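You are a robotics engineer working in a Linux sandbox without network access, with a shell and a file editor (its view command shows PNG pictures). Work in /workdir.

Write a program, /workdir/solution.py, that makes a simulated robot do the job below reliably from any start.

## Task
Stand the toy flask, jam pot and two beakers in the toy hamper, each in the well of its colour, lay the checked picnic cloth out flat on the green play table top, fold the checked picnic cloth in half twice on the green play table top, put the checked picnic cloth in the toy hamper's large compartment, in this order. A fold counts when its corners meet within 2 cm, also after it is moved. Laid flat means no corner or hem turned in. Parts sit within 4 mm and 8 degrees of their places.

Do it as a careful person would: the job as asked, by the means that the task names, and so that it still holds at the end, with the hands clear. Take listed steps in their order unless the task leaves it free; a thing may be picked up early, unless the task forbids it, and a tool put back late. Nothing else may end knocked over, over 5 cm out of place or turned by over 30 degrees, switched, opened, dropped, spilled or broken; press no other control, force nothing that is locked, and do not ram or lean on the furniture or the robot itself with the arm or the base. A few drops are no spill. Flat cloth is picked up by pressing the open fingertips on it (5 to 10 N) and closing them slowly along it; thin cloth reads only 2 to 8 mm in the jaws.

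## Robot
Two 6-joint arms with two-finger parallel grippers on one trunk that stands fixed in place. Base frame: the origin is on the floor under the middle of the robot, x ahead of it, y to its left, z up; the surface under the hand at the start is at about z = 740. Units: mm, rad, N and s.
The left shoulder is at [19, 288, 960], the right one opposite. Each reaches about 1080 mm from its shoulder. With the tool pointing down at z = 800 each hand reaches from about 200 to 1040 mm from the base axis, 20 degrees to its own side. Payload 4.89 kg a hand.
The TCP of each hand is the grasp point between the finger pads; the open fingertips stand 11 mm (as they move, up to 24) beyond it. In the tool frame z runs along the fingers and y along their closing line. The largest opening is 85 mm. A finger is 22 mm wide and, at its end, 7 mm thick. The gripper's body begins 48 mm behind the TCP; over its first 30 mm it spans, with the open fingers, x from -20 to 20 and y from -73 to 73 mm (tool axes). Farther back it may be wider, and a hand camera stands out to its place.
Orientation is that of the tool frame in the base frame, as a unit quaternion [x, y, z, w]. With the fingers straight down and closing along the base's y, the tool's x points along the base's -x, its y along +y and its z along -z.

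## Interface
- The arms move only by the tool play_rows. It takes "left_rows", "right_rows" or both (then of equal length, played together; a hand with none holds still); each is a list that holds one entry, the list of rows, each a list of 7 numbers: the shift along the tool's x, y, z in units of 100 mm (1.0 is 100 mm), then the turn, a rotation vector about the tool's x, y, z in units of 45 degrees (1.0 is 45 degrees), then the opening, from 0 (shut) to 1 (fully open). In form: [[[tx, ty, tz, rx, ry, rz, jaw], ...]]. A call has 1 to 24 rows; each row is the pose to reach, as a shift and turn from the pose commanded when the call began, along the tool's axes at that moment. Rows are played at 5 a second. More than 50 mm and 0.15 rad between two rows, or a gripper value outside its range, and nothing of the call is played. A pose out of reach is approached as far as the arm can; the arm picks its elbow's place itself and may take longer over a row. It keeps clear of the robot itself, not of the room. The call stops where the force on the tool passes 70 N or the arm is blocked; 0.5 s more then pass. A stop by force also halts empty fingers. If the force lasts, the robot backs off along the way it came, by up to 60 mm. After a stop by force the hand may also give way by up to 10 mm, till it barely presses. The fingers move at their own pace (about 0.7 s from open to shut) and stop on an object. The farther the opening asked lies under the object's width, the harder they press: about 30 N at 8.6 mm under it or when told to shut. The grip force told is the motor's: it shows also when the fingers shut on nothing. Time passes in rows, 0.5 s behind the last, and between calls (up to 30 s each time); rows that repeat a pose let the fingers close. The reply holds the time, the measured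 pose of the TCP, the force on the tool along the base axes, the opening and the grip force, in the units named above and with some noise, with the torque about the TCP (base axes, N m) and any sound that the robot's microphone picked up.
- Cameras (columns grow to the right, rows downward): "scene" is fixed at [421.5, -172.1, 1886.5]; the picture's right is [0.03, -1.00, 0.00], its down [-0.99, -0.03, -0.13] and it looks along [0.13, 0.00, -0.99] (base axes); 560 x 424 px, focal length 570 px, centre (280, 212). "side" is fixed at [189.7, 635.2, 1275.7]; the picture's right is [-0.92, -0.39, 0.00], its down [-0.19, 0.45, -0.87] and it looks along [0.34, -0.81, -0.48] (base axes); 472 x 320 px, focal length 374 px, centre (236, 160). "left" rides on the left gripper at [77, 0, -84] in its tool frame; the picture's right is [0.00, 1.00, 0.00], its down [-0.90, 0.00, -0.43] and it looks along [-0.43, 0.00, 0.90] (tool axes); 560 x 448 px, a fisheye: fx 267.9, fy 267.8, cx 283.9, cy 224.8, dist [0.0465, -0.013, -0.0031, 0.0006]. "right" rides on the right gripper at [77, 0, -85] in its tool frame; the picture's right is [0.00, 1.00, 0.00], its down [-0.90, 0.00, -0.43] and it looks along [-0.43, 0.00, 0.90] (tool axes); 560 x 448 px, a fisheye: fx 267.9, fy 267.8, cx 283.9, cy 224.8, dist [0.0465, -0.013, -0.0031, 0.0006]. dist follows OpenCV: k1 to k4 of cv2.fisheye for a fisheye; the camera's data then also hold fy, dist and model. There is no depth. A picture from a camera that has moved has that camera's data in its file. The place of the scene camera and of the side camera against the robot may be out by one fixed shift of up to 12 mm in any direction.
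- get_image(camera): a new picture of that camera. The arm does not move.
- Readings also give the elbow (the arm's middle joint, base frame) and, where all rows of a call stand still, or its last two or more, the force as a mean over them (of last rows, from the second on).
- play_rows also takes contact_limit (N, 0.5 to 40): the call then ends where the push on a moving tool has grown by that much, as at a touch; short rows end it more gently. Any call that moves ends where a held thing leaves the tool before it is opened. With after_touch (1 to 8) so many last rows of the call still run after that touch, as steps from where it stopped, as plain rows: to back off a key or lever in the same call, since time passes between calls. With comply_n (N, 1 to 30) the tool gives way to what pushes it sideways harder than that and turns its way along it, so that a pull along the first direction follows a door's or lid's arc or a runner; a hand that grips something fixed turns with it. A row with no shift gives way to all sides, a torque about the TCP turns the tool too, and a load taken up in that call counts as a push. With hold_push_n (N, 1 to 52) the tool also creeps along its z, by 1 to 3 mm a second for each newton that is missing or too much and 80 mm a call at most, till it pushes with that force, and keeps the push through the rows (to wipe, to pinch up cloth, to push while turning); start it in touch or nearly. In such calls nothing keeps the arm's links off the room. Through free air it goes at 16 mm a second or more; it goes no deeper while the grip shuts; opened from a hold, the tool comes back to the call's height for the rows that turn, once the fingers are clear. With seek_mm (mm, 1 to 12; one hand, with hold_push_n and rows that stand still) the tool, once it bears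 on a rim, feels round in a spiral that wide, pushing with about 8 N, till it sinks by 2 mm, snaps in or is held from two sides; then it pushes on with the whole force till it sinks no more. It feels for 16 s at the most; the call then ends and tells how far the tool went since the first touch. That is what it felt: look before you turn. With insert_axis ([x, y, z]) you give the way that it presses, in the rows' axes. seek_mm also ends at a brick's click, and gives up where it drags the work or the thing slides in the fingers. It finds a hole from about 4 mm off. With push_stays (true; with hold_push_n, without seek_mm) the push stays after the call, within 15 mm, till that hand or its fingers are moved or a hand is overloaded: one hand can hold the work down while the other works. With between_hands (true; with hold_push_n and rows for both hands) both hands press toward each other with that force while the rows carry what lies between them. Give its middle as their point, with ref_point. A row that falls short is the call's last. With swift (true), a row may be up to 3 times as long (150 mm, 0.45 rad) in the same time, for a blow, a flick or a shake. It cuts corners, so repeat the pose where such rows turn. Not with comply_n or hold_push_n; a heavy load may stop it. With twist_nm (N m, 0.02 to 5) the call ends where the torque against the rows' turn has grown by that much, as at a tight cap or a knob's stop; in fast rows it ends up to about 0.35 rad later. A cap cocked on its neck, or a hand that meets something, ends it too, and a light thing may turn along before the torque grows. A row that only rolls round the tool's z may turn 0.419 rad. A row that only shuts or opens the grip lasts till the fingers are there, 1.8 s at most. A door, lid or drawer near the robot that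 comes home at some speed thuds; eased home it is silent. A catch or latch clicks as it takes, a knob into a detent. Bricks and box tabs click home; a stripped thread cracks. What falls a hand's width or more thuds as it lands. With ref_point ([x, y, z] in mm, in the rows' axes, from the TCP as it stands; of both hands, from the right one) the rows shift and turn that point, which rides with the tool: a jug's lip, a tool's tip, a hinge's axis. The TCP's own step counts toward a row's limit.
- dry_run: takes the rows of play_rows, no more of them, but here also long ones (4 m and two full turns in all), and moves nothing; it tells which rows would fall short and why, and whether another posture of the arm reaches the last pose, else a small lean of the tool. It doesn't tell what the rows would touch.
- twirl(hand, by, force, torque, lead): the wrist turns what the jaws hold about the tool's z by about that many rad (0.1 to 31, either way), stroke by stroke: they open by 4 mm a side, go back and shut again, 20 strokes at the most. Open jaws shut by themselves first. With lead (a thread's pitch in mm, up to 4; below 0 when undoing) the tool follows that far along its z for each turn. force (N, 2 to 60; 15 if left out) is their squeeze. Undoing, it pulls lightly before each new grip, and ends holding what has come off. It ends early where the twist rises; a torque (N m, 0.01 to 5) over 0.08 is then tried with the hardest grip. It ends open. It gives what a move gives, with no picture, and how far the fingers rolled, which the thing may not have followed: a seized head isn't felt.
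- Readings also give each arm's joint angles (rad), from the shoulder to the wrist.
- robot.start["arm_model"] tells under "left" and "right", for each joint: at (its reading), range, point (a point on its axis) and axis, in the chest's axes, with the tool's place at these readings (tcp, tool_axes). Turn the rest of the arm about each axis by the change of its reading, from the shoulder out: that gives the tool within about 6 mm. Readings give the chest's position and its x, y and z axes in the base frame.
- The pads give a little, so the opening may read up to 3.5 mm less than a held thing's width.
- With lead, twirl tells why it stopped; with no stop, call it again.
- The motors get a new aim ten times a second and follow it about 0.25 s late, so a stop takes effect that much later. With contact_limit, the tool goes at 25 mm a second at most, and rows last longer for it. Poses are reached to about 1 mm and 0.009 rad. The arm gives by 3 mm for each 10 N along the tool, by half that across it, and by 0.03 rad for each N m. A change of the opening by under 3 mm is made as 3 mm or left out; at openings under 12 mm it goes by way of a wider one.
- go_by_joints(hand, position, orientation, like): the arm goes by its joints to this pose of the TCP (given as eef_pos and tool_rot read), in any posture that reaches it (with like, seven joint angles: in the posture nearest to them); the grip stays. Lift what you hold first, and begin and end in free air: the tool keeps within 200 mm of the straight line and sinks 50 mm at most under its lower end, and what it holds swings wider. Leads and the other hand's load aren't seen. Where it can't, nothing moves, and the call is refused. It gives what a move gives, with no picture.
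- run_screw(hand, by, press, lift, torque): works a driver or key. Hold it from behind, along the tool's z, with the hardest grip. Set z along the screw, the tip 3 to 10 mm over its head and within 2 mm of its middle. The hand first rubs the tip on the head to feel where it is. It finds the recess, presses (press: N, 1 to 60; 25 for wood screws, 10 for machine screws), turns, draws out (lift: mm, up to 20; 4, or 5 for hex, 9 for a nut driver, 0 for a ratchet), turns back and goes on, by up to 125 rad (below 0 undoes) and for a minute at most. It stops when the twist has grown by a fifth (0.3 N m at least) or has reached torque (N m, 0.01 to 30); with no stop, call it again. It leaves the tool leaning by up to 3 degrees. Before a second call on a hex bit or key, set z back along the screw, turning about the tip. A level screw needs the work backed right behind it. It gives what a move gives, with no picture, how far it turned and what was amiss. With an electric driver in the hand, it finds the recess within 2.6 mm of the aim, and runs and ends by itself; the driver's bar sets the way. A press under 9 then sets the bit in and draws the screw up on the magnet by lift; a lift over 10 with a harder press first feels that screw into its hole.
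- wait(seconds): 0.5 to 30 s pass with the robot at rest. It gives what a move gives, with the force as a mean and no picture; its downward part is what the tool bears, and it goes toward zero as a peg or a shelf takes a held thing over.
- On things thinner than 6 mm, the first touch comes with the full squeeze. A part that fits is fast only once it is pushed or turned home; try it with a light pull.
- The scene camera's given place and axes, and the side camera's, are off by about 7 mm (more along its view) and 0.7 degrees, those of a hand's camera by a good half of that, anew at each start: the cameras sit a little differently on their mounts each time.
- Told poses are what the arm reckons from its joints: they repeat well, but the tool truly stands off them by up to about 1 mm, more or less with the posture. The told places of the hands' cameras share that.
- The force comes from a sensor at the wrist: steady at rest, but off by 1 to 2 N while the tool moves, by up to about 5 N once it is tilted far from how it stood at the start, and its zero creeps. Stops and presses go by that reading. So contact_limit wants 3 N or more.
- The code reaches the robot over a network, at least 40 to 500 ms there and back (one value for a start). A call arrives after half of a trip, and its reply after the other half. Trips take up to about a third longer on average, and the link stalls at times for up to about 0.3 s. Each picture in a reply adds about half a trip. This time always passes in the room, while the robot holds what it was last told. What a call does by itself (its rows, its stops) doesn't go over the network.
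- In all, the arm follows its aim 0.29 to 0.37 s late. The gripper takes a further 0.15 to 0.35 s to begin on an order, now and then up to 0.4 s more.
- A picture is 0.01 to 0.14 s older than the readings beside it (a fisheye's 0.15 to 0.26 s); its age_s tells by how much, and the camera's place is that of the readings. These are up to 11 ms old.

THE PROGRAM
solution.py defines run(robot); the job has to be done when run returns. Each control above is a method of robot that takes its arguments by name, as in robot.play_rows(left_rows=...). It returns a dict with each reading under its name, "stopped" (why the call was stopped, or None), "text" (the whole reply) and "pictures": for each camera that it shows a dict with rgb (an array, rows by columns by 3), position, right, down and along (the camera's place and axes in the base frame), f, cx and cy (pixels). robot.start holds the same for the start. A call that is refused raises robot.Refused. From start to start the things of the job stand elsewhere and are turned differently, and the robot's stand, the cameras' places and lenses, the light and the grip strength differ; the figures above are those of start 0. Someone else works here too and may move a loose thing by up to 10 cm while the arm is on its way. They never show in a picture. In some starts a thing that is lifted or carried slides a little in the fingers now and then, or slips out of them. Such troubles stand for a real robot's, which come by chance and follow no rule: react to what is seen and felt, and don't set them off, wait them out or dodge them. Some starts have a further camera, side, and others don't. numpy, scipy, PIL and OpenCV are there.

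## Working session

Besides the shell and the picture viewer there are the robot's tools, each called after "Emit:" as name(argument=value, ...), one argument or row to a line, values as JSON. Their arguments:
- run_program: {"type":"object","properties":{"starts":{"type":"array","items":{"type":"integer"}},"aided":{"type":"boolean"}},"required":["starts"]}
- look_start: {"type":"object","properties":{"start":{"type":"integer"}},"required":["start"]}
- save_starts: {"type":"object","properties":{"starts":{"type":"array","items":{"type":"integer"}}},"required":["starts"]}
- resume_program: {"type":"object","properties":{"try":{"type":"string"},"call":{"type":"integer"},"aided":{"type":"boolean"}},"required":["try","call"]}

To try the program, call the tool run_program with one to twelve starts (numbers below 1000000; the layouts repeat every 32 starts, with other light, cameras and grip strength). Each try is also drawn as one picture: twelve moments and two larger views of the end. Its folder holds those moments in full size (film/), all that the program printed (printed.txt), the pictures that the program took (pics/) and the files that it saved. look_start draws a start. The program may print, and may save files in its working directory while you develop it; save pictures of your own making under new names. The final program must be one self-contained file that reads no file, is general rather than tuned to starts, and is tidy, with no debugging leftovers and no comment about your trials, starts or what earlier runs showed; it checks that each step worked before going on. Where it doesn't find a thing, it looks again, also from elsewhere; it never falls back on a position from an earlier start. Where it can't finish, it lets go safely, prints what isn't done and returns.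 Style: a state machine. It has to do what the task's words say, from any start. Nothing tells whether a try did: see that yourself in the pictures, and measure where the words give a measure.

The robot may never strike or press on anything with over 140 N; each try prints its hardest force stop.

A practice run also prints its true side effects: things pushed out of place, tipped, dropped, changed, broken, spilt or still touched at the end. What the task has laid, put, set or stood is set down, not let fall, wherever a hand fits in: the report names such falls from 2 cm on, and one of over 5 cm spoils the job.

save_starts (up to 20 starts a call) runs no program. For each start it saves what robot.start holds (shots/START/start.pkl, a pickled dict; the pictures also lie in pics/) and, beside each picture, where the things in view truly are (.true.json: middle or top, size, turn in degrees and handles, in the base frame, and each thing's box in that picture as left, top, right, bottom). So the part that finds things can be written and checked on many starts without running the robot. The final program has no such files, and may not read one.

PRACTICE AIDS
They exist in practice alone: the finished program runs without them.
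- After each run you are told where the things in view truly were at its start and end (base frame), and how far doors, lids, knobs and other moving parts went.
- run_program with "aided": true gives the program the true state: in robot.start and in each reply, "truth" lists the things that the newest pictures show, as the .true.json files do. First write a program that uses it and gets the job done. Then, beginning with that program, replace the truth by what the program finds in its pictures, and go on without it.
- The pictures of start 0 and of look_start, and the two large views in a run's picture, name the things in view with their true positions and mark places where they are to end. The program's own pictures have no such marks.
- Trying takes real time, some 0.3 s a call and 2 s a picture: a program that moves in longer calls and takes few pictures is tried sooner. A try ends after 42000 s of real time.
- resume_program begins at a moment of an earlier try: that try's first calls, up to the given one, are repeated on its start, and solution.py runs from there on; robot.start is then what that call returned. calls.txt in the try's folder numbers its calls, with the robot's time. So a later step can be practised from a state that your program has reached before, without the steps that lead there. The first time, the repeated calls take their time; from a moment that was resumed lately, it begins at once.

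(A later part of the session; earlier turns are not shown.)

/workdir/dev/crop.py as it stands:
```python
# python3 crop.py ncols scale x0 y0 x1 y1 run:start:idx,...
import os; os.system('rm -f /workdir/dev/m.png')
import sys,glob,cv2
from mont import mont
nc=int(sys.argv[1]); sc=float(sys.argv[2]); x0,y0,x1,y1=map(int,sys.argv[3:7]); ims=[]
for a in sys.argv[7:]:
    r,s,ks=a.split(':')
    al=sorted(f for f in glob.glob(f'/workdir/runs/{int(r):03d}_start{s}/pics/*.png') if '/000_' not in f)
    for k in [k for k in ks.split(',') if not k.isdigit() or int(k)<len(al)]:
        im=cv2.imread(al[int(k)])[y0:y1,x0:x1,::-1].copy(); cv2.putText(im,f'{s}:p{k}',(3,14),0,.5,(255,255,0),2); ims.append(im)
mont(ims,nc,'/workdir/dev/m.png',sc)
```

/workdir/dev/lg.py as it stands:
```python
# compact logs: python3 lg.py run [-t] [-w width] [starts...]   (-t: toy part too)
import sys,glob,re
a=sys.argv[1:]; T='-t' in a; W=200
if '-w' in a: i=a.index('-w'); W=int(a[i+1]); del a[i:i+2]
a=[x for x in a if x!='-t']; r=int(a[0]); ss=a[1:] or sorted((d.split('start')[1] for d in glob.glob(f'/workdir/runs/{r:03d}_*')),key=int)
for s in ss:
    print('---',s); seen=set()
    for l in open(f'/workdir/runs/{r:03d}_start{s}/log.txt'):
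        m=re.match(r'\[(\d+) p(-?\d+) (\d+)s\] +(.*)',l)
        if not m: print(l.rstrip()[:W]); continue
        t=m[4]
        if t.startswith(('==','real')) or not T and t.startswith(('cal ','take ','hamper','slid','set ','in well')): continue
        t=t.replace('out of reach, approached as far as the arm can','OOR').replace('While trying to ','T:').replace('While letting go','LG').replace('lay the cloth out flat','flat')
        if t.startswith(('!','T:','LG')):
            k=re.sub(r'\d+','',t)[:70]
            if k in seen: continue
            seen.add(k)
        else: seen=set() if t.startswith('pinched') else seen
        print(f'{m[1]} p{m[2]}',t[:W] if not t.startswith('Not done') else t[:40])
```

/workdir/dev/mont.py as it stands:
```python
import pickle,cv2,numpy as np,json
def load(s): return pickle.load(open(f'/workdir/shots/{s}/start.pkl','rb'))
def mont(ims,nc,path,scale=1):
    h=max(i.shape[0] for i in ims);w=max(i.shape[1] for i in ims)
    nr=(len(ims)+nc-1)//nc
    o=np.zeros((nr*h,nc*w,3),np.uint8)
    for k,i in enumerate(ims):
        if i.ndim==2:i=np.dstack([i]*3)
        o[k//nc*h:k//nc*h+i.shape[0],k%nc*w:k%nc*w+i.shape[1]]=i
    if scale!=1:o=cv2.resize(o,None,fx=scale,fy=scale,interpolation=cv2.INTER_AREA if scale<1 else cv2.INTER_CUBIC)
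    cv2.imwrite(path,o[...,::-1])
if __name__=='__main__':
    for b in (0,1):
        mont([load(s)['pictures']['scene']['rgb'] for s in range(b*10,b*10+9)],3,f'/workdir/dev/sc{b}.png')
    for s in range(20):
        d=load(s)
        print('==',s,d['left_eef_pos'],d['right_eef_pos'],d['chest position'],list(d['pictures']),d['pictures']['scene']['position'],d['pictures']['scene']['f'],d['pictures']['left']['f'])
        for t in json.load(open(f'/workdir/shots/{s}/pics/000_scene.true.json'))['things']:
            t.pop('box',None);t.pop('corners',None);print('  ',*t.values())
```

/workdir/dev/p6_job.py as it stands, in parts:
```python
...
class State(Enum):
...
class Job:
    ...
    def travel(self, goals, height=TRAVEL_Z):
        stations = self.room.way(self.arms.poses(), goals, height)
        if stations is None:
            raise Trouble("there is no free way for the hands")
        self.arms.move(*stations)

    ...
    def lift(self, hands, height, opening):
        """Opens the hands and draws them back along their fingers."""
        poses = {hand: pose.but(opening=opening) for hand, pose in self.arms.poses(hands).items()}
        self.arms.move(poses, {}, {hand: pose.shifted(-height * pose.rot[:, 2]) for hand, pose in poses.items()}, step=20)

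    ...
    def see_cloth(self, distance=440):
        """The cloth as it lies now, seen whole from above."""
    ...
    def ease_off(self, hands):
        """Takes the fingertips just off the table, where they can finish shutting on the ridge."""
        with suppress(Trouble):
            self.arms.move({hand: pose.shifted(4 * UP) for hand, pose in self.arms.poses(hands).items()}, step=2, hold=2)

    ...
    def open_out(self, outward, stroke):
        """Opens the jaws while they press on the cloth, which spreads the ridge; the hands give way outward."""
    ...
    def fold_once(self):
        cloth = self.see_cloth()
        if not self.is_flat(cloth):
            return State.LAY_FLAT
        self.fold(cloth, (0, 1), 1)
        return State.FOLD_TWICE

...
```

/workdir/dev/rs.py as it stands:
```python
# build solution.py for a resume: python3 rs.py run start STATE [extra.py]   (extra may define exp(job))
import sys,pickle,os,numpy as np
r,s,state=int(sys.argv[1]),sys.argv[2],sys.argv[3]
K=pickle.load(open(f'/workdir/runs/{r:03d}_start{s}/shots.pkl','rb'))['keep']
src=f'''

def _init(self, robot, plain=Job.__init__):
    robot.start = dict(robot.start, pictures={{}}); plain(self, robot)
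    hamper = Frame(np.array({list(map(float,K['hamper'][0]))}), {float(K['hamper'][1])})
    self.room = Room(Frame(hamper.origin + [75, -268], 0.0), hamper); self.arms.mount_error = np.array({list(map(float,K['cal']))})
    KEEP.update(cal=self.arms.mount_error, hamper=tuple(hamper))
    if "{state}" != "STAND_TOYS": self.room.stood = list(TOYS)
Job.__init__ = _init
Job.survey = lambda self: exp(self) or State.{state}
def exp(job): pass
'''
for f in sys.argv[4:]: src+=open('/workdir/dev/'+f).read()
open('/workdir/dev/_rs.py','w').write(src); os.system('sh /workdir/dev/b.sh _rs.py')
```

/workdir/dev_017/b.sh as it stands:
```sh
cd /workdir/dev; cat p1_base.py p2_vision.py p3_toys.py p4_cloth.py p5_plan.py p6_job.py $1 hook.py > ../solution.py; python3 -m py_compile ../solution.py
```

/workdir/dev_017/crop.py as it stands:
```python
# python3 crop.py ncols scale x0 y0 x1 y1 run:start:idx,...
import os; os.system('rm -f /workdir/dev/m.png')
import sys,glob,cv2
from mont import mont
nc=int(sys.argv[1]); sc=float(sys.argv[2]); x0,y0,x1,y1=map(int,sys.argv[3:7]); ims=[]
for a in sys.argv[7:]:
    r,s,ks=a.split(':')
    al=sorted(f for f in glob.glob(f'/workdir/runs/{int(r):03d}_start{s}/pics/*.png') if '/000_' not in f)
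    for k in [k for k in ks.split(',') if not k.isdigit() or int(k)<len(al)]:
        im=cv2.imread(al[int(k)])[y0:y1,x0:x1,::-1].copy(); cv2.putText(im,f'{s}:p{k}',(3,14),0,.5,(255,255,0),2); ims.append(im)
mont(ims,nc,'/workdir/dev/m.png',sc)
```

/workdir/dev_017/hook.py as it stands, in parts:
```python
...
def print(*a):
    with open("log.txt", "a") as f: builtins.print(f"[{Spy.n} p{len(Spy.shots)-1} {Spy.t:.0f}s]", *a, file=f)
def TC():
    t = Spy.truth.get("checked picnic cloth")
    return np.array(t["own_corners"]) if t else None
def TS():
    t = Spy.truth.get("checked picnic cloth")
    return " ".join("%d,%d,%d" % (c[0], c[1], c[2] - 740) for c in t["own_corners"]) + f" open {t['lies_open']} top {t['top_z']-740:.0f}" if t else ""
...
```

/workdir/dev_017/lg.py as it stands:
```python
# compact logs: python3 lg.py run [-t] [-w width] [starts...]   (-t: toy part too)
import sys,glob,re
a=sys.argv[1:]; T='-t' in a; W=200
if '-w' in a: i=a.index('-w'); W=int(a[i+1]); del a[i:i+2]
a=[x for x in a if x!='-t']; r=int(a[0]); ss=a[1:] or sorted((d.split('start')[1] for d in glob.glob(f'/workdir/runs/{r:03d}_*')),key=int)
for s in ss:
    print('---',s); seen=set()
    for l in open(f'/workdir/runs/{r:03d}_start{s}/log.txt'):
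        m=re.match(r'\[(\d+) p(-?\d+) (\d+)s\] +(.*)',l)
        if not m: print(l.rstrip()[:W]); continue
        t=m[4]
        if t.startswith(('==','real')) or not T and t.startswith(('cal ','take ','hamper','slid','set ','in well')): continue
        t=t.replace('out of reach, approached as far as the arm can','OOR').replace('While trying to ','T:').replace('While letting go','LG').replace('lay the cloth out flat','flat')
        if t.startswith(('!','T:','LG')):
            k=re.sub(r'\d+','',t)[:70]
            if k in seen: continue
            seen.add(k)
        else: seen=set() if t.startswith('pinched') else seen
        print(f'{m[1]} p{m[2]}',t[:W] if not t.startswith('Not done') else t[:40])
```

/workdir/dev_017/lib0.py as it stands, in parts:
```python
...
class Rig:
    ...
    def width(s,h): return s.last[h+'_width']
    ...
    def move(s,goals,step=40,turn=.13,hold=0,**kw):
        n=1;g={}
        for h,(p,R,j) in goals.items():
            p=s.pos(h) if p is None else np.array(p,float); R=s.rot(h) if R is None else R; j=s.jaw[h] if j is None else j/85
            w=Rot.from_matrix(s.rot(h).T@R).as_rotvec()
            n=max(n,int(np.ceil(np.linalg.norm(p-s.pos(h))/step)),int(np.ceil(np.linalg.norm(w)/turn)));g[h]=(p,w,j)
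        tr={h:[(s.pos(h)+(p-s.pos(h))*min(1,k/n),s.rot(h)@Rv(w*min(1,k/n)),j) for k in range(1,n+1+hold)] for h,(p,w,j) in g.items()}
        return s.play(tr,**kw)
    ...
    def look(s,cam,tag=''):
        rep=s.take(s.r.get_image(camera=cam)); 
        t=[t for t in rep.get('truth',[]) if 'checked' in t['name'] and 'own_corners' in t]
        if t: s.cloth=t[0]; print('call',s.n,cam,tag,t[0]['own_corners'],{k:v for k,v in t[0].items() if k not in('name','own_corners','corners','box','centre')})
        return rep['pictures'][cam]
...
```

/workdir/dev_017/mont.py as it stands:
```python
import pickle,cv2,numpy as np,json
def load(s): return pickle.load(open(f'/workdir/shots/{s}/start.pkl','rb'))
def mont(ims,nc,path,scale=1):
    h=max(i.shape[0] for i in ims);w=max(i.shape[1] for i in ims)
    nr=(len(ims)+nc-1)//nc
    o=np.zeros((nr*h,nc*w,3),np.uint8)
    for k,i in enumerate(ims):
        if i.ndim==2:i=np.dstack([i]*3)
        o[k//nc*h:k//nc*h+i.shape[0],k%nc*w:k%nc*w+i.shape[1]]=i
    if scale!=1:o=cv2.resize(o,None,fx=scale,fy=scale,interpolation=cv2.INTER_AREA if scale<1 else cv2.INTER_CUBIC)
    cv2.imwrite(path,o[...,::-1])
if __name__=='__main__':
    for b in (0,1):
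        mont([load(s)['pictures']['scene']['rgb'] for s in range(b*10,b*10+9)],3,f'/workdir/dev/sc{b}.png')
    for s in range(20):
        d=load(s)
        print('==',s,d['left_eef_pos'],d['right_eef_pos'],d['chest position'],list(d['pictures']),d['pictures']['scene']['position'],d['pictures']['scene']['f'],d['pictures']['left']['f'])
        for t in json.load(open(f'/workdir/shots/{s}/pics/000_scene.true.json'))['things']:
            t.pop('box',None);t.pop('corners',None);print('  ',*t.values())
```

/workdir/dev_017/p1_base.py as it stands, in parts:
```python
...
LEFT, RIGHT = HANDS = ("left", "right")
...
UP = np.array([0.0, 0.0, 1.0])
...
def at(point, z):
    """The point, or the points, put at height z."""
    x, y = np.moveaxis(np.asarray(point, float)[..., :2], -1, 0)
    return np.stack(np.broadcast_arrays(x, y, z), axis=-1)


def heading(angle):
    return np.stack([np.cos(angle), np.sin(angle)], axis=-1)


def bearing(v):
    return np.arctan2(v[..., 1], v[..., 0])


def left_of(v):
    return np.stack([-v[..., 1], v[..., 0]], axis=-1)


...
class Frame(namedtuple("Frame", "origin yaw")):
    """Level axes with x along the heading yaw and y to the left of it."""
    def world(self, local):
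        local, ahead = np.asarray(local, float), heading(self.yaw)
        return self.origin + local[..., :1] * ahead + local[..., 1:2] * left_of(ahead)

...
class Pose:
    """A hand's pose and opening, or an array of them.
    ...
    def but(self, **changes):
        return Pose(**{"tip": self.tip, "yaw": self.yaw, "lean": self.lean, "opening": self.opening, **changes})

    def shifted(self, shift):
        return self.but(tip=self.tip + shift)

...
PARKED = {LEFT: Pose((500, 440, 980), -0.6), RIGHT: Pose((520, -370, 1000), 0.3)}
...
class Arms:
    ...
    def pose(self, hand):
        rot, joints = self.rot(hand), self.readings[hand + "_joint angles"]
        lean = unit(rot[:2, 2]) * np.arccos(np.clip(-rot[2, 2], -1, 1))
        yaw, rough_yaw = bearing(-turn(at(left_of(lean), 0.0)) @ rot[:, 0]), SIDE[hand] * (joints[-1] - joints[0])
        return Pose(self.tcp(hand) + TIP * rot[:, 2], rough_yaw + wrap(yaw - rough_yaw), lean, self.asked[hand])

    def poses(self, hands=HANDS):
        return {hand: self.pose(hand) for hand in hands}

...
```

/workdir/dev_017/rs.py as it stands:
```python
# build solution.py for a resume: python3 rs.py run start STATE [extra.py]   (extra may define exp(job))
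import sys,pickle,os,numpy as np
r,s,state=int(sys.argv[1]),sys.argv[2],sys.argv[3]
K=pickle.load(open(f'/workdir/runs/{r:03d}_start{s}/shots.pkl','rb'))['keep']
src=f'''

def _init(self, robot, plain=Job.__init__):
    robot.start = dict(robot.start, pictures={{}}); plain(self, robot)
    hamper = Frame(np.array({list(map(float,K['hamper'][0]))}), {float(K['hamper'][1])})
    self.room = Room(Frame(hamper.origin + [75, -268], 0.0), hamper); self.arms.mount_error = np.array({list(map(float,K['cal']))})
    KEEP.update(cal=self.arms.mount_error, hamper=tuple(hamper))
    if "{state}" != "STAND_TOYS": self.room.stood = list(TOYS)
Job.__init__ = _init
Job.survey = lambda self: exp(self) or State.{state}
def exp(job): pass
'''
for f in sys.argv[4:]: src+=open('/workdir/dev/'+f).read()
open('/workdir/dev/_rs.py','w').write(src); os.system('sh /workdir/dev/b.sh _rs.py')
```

View /workdir/dev/m.png

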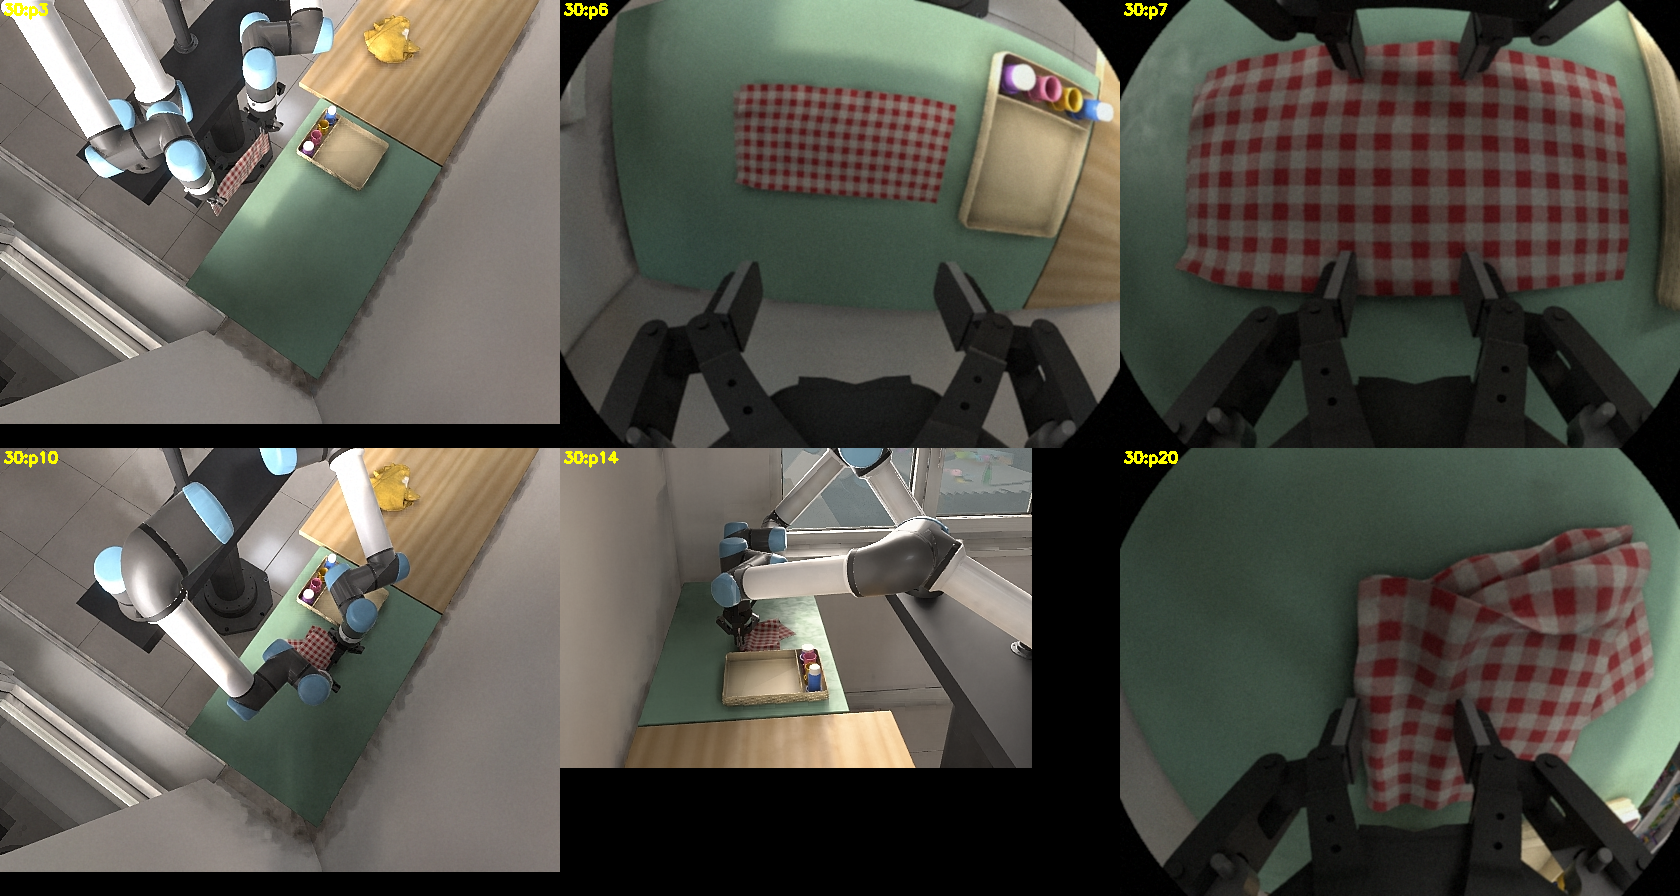

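```bash
cd /workdir; for d in runs/01[5-7]*; do grep -A6 'FOLD_TWICE' $d/log.txt | grep -e pinched -e hung -e 'plan cost' -e 'SEE.*open 0.[45]' | sed "s|^|${d##*_start} |" | cut -c1-170; done; ls runs | tr '\n' ' ' | sed 's/_start/:/g'
```

```text
15 [136 p39 318s] SEE 837,-111,1 839,-115,1 839,-403,6 777,-343,1 open 0.49 top 15 share 0.52 True [148. 294. 147. 298.] unev 11.3
15 [136 p39 318s] plan cost 1.6 swing -1.6 lead -180 [ 716. -184.] yaws [-0.0, -0.0] end leans [0.3, 0.2]
15 [140 p40 338s] pinched [2.9, 3.6] [('l', 2.9, 4.1, 0.3, 0.3), ('r', 3.6, 4.2, 0.2, 0.3)]
15 [143 p41 345s]   hung 933,-240,17 928,-257,35 908,-261,29 931,-232,21 open 0.08 top 168
20 [135 p39 324s] SEE 746,-62,1 749,-60,1 752,-353,3 731,-356,1 open 0.5 top 15 share 0.53 True [151. 297. 145. 298.] unev 4.7
20 [135 p39 324s] plan cost 1.0 swing -1.6 lead -180 [ 616. -134.] yaws [0.0, 0.0] end leans [0.1, 0.3]
20 [139 p40 349s] pinched [2.7, 4.1] [('l', 2.4, 2.8, 0.1, 0.3), ('r', 3.7, 5.8, 0.3, 0.3)]
20 [141 p41 354s]   hung 824,-192,9 830,-195,18 809,-194,28 820,-168,15 open 0.07 top 167
30 [128 p42 272s] SEE 666,-462,1 691,-172,1 689,-168,1 651,-460,1 open 0.48 top 28 share 0.50 True [138. 294. 148. 299.] unev 10.7
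30 [128 p42 272s] plan cost 1.2 swing -1.5 lead -180 [ 550. -234.] yaws [-0.1, -0.1] end leans [0.0, 0.4]
30 [132 p43 295s] pinched [2.8, 4.0] [('l', 2.8, 2.6, 0.0, 0.3), ('r', 4.0, 8.6, 0.4, 0.3)]
30 [134 p44 301s]   hung 740,-289,15 759,-281,16 756,-278,8 740,-270,10 open 0.08 top 177
5 [186 p54 476s] SEE 743,-181,7 734,-157,3 735,-451,1 749,-446,1 open 0.5 top 16 share 0.53 True [302. 148. 293. 147.] unev 9.0
5 [186 p54 476s] plan cost 1.2 swing -1.5 lead -180 [ 616. -234.] yaws [-0.0, -0.0] end leans [0.1, 0.3]
5 [190 p55 496s] pinched [2.7, 4.0] [('l', 2.7, 2.8, 0.1, 0.3), ('r', 3.1, 5.7, 0.3, 0.3)]
5 [193 p56 503s]   hung 830,-259,23 831,-276,23 806,-293,32 811,-306,32 open 0.09 top 172
8 [192 p55 465s] SEE 681,-58,4 681,-62,5 683,-355,11 652,-339,1 open 0.49 top 14 share 0.53 True [294. 150. 303. 147.] unev 4.5
8 [192 p55 465s] plan cost 0.8 swing 1.6 lead -180 [ 550. -134.] yaws [-3.1, 0.0] end leans [0.1, 0.2]
8 [199 p57 484s] SEE 681,-58,4 681,-62,5 683,-355,11 652,-339,1 open 0.49 top 13 share 0.54 True [151. 305. 147. 294.] unev 4.7
8 [199 p57 484s] plan cost 0.9 swing -1.6 lead -180 [ 550. -134.] yaws [-0.0, -0.0] end leans [0.1, 0.3]
8 [203 p58 505s] pinched [3.2, 2.8] [('l', 3.2, 3.4, 0.1, 0.3), ('r', 2.4, 7.1, 0.3, 0.3)]
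8 [205 p59 510s]   hung 784,-123,1 766,-176,20 731,-198,32 774,-135,8 open 0.1 top 169
002:0 003:0 003:10 003:13 003:18 004:0 004:10 004:13 004:16 004:18 004:19 004:2 004:8 006:0 006:1 006:14 006:15 006:22 006:29 006:3 006:4 006:5 006:6 006:7 006:9 007:0 007:1 007:10 007:13 007:16 007:18 007:2 007:22 007:3 007:5 007:8 007:9 008:0 009:0 010:0 011:0 012:0 013:0 014:0 014:1 014:12 014:2 014:20 014:24 014:3 014:30 014:4 014:5 014:8 014:9 015:0 015:1 015:12 015:2 015:20 015:24 015:3 015:30 015:4 015:5 015:8 015:9 016:0 017:0 017:1 017:12 017:15 017:2 017:20 017:3 017:30 017:4 017:5 017:8 017:9 018:30 
```

```bash
cd /workdir/dev; cat > x3.py <<'EOF'

def LR(job, tag, cams=("left",)):
    for c in cams: job.arms.look(c)
    print(" ", tag, TS(), [round(job.arms.pose(h).tip[2] - 740, 1) for h in HANDS], [job.arms.width(h) for h in HANDS])
def shut(job, hands, opening, push):
    now = job.arms.poses(hands)
    job.arms.move(*({h: now[h].but(opening=j) for h in now} for j in [opening] * 4 + list(np.arange(opening - 6, 11, -6)) + [0.0] * 3), hold_push_n=push)
    job.ease_off(hands)
def poses_at(row, inset, wl, wr):
    c = TC()[:, :2]; one, other = c[[0, 3]].mean(axis=0), c[[1, 2]].mean(axis=0)
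    f = Frame(one + (other - one) * row / 12, bearing(-left_of(other - one)))
    return {LEFT: Pose(at(f.world((inset, 0)), 746), f.yaw, (0, 0), wl), RIGHT: Pose(at(f.world((124, 0)), 750), f.yaw, -0.45 * heading(f.yaw), wr)}
def test(job):
    arms = job.arms; now = arms.poses(); LR(job, "shut")
    arms.move({h: p.but(tip=at(p.tip, 830)) for h, p in now.items()}, step=22, hold=1); LR(job, "up")
    arms.move({h: p.but(tip=at(p.tip, 748 + 4 * (h == RIGHT))) for h, p in now.items()}, step=22)
    job.open_out({h: 0.0 for h in HANDS}, 0); LR(job, "open")
def exp(job):
    arms = job.arms
    job.fold_once(); job.see_cloth()
    P = poses_at(6, 20, 60.0, 54.0)
    job.travel({LEFT: P[LEFT].shifted(25 * UP), RIGHT: P[RIGHT]}); LR(job, "V2")
    shut(job, [RIGHT], 54, 6); LR(job, "spine")
    arms.move({RIGHT: arms.pose(RIGHT).shifted(35 * UP)}, step=15); LR(job, "spine up")
    arms.move({LEFT: P[LEFT]}); LR(job, "astride")
    shut(job, [LEFT], 60, 4); test(job)
    for row, push in ((3, 6), (9, 3)):
        P = poses_at(row, 22, 54.0, 54.0); job.travel(P, 790); LR(job, "push %d" % push)
        shut(job, HANDS, 54, push); test(job)
    for push, k in ((3, 3), (10, 2)):
        c = TC()[k, :2]; p = Pose(at(c + (22, 18 if k == 3 else -18), 748), 0.0, (0, 0), 0.0)
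        job.travel({LEFT: PARKED[LEFT], RIGHT: p}); arms.move({RIGHT: p}, hold=5, hold_push_n=push); LR(job, "pressed %d" % push, ("right",))
        p = arms.pose(RIGHT); arms.move({RIGHT: p.shifted((0, 24 if k == 3 else -24, 0))}, step=3, hold=1, hold_push_n=push); LR(job, "dragged", ("right",))
        job.lift([RIGHT], 30, 0.0)
    return State.DONE
EOF
python3 rs.py 17 30 DONE x3.py
```

```text
(no output)
```

Emit:
resume_program(
  try="017_start30",
  call=118,
  aided=true,
)

```text
start 30: the program ran to its end; ended at 350 s after 48 calls; force stops 0; side effects: none; picture: runs/019_start30/film.png
truly, at the start (base frame, mm): toy flask middle [469.0, -226.0, 781.0], turned -65.0 degrees; toy beaker middle [624.0, -231.0, 765.0], turned 148.0 degrees; toy beaker middle [553.0, -190.0, 765.0], turned 81.0 degrees; toy jam pot middle [724.0, -240.0, 764.0], turned -108.0 degrees; checked picnic cloth middle [539.0, -430.0, 761.0], its own corners [[464.0, -455.0, 741.0], [431.0, -377.0, 741.0], [480.0, -404.0, 782.0], [643.0, -490.0, 742.0]], 22% lying open; green play table top top [675.0, -285.0, 740.0], turned 90.0 degrees; toy hamper's large compartment top [632.0, -17.0, 744.0], turned 90.0 degrees; toy hamper middle [600.0, -17.0, 755.0], turned -90.0 degrees
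truly, at the end (base frame, mm): toy flask middle [503.0, 55.0, 785.0], turned -70.0 degrees; toy beaker middle [503.0, 7.0, 769.0], turned 150.0 degrees; toy beaker middle [503.0, -41.0, 769.0], turned 70.0 degrees; toy jam pot middle [502.0, -89.0, 768.0], turned -115.0 degrees; checked picnic cloth middle [629.0, -310.0, 747.0], its own corners [[576.0, -402.0, 741.0], [537.0, -282.0, 741.0], [532.0, -278.0, 741.0], [575.0, -393.0, 742.0]], 29% lying open; green play table top top [675.0, -285.0, 740.0], turned 90.0 degrees; toy hamper's large compartment top [631.0, -17.0, 744.0], turned 90.0 degrees; small yellow t-shirt middle [527.0, 470.0, 762.0], its own corners (two of the hem, then the upper outer ends) [[476.0, 447.0, 743.0], [531.0, 476.0, 742.0], [559.0, 408.0, 741.0], [483.0, 585.0, 741.0]], the middle of its top edge [572.0, 505.0, 742.0], 22% lying open
```

```bash
cd /workdir/dev; python3 lg.py 19 -w 200; ls ../runs/019_start30/pics/*.png | wc -l
```

```text
--- 30
2 p0 SEE 752,-465,1 764,-172,1 470,-158,1 466,-452,1 open 0.98 top 8 share 1.03 True [288. 293. 297. 298.] unev 4.2
2 p0 plan cost 0.5 swing 0.0 lead 0 [ 693.6 -306.1] yaws [-1.6, -1.6] end leans [0.0, 0.0]
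4 p1 moved? 0 0
6 p1 pinched [2.4, 2.0] [('l', 2.4, 1.2, 0.0, 0.0), ('r', 2.0, 2.5, 0.0, 0.0)]
8 p2 hung 395,-454,19 390,-162,17 385,-156,17 378,-448,25 open 0.09 top 166
10 p3 dipped 432,-456,-55 423,-161,-60 418,-156,-60 425,-451,-53 open 0.2 top 80
12 p4 laid 574,-462,1 561,-165,1 560,-161,2 572,-455,1 open 0.48 top 19
15 p5 SEE 570,-459,1 561,-165,1 560,-160,2 568,-452,1 open 0.52 top 15 share 0.53 True [299. 148. 296. 149.] unev 6.3
17 p6 V2 570,-459,1 561,-165,1 560,-160,2 568,-452,1 open 0.52 top 15 [31.7, 9.7] [60.4, 54.0]
20 p7 spine 584,-457,1 575,-164,1 575,-160,2 582,-450,1 open 0.49 top 18 [31.8, 7.5] [60.4, 3.6]
22 p8 spine up 592,-454,1 582,-169,1 582,-164,2 589,-447,1 open 0.45 top 53 [31.7, 43.0] [60.4, 3.6]
24 p9 astride 592,-454,1 583,-169,1 582,-164,2 589,-447,1 open 0.45 top 53 [5.7, 42.8] [60.4, 3.6]
27 p10 shut 580,-435,1 570,-193,1 568,-191,2 578,-425,1 open 0.4 top 53 [3.1, 42.8] [3.6, 3.6]
29 p11 up 566,-389,1 549,-263,2 545,-258,1 561,-373,3 open 0.25 top 117 [90.3, 89.9] [3.6, 3.6]
32 p11 opened [(1.8, 3.0), (6.0, 2.2)]
34 p12 open 576,-402,1 537,-282,1 532,-278,1 575,-393,2 open 0.29 top 38 [40.4, 41.6] [48.0, 48.4]
34 p12 T:find the table and the hamper: there is no free way for the hands
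37 p13 SEE 576,-402,1 537,-282,1 532,-278,1 575,-393,2 open 0.29 top 38 share 0.29 True [137. 168. 193. 146.] unev 24.1
40 p14 SEE 576,-402,1 537,-282,1 532,-278,1 575,-393,2 open 0.29 top 38 share 0.29 True [137. 170. 193. 144.] unev 26.6
43 p15 SEE 576,-402,1 537,-282,1 532,-278,1 575,-393,2 open 0.29 top 38 share 0.29 True [137. 165. 192. 146.] unev 21.7
46 p16 SEE 576,-402,1 537,-282,1 532,-278,1 575,-393,2 open 0.29 top 38 share 0.29 True [138. 167. 192. 145.] unev 25.0
48 p16 Not done: find the table and the hamper;
18
```

```bash
cd /workdir/dev; python3 crop.py 3 1 30 60 530 400 19:30:7,8,10,11,12,13
```

```text
(no output)
```

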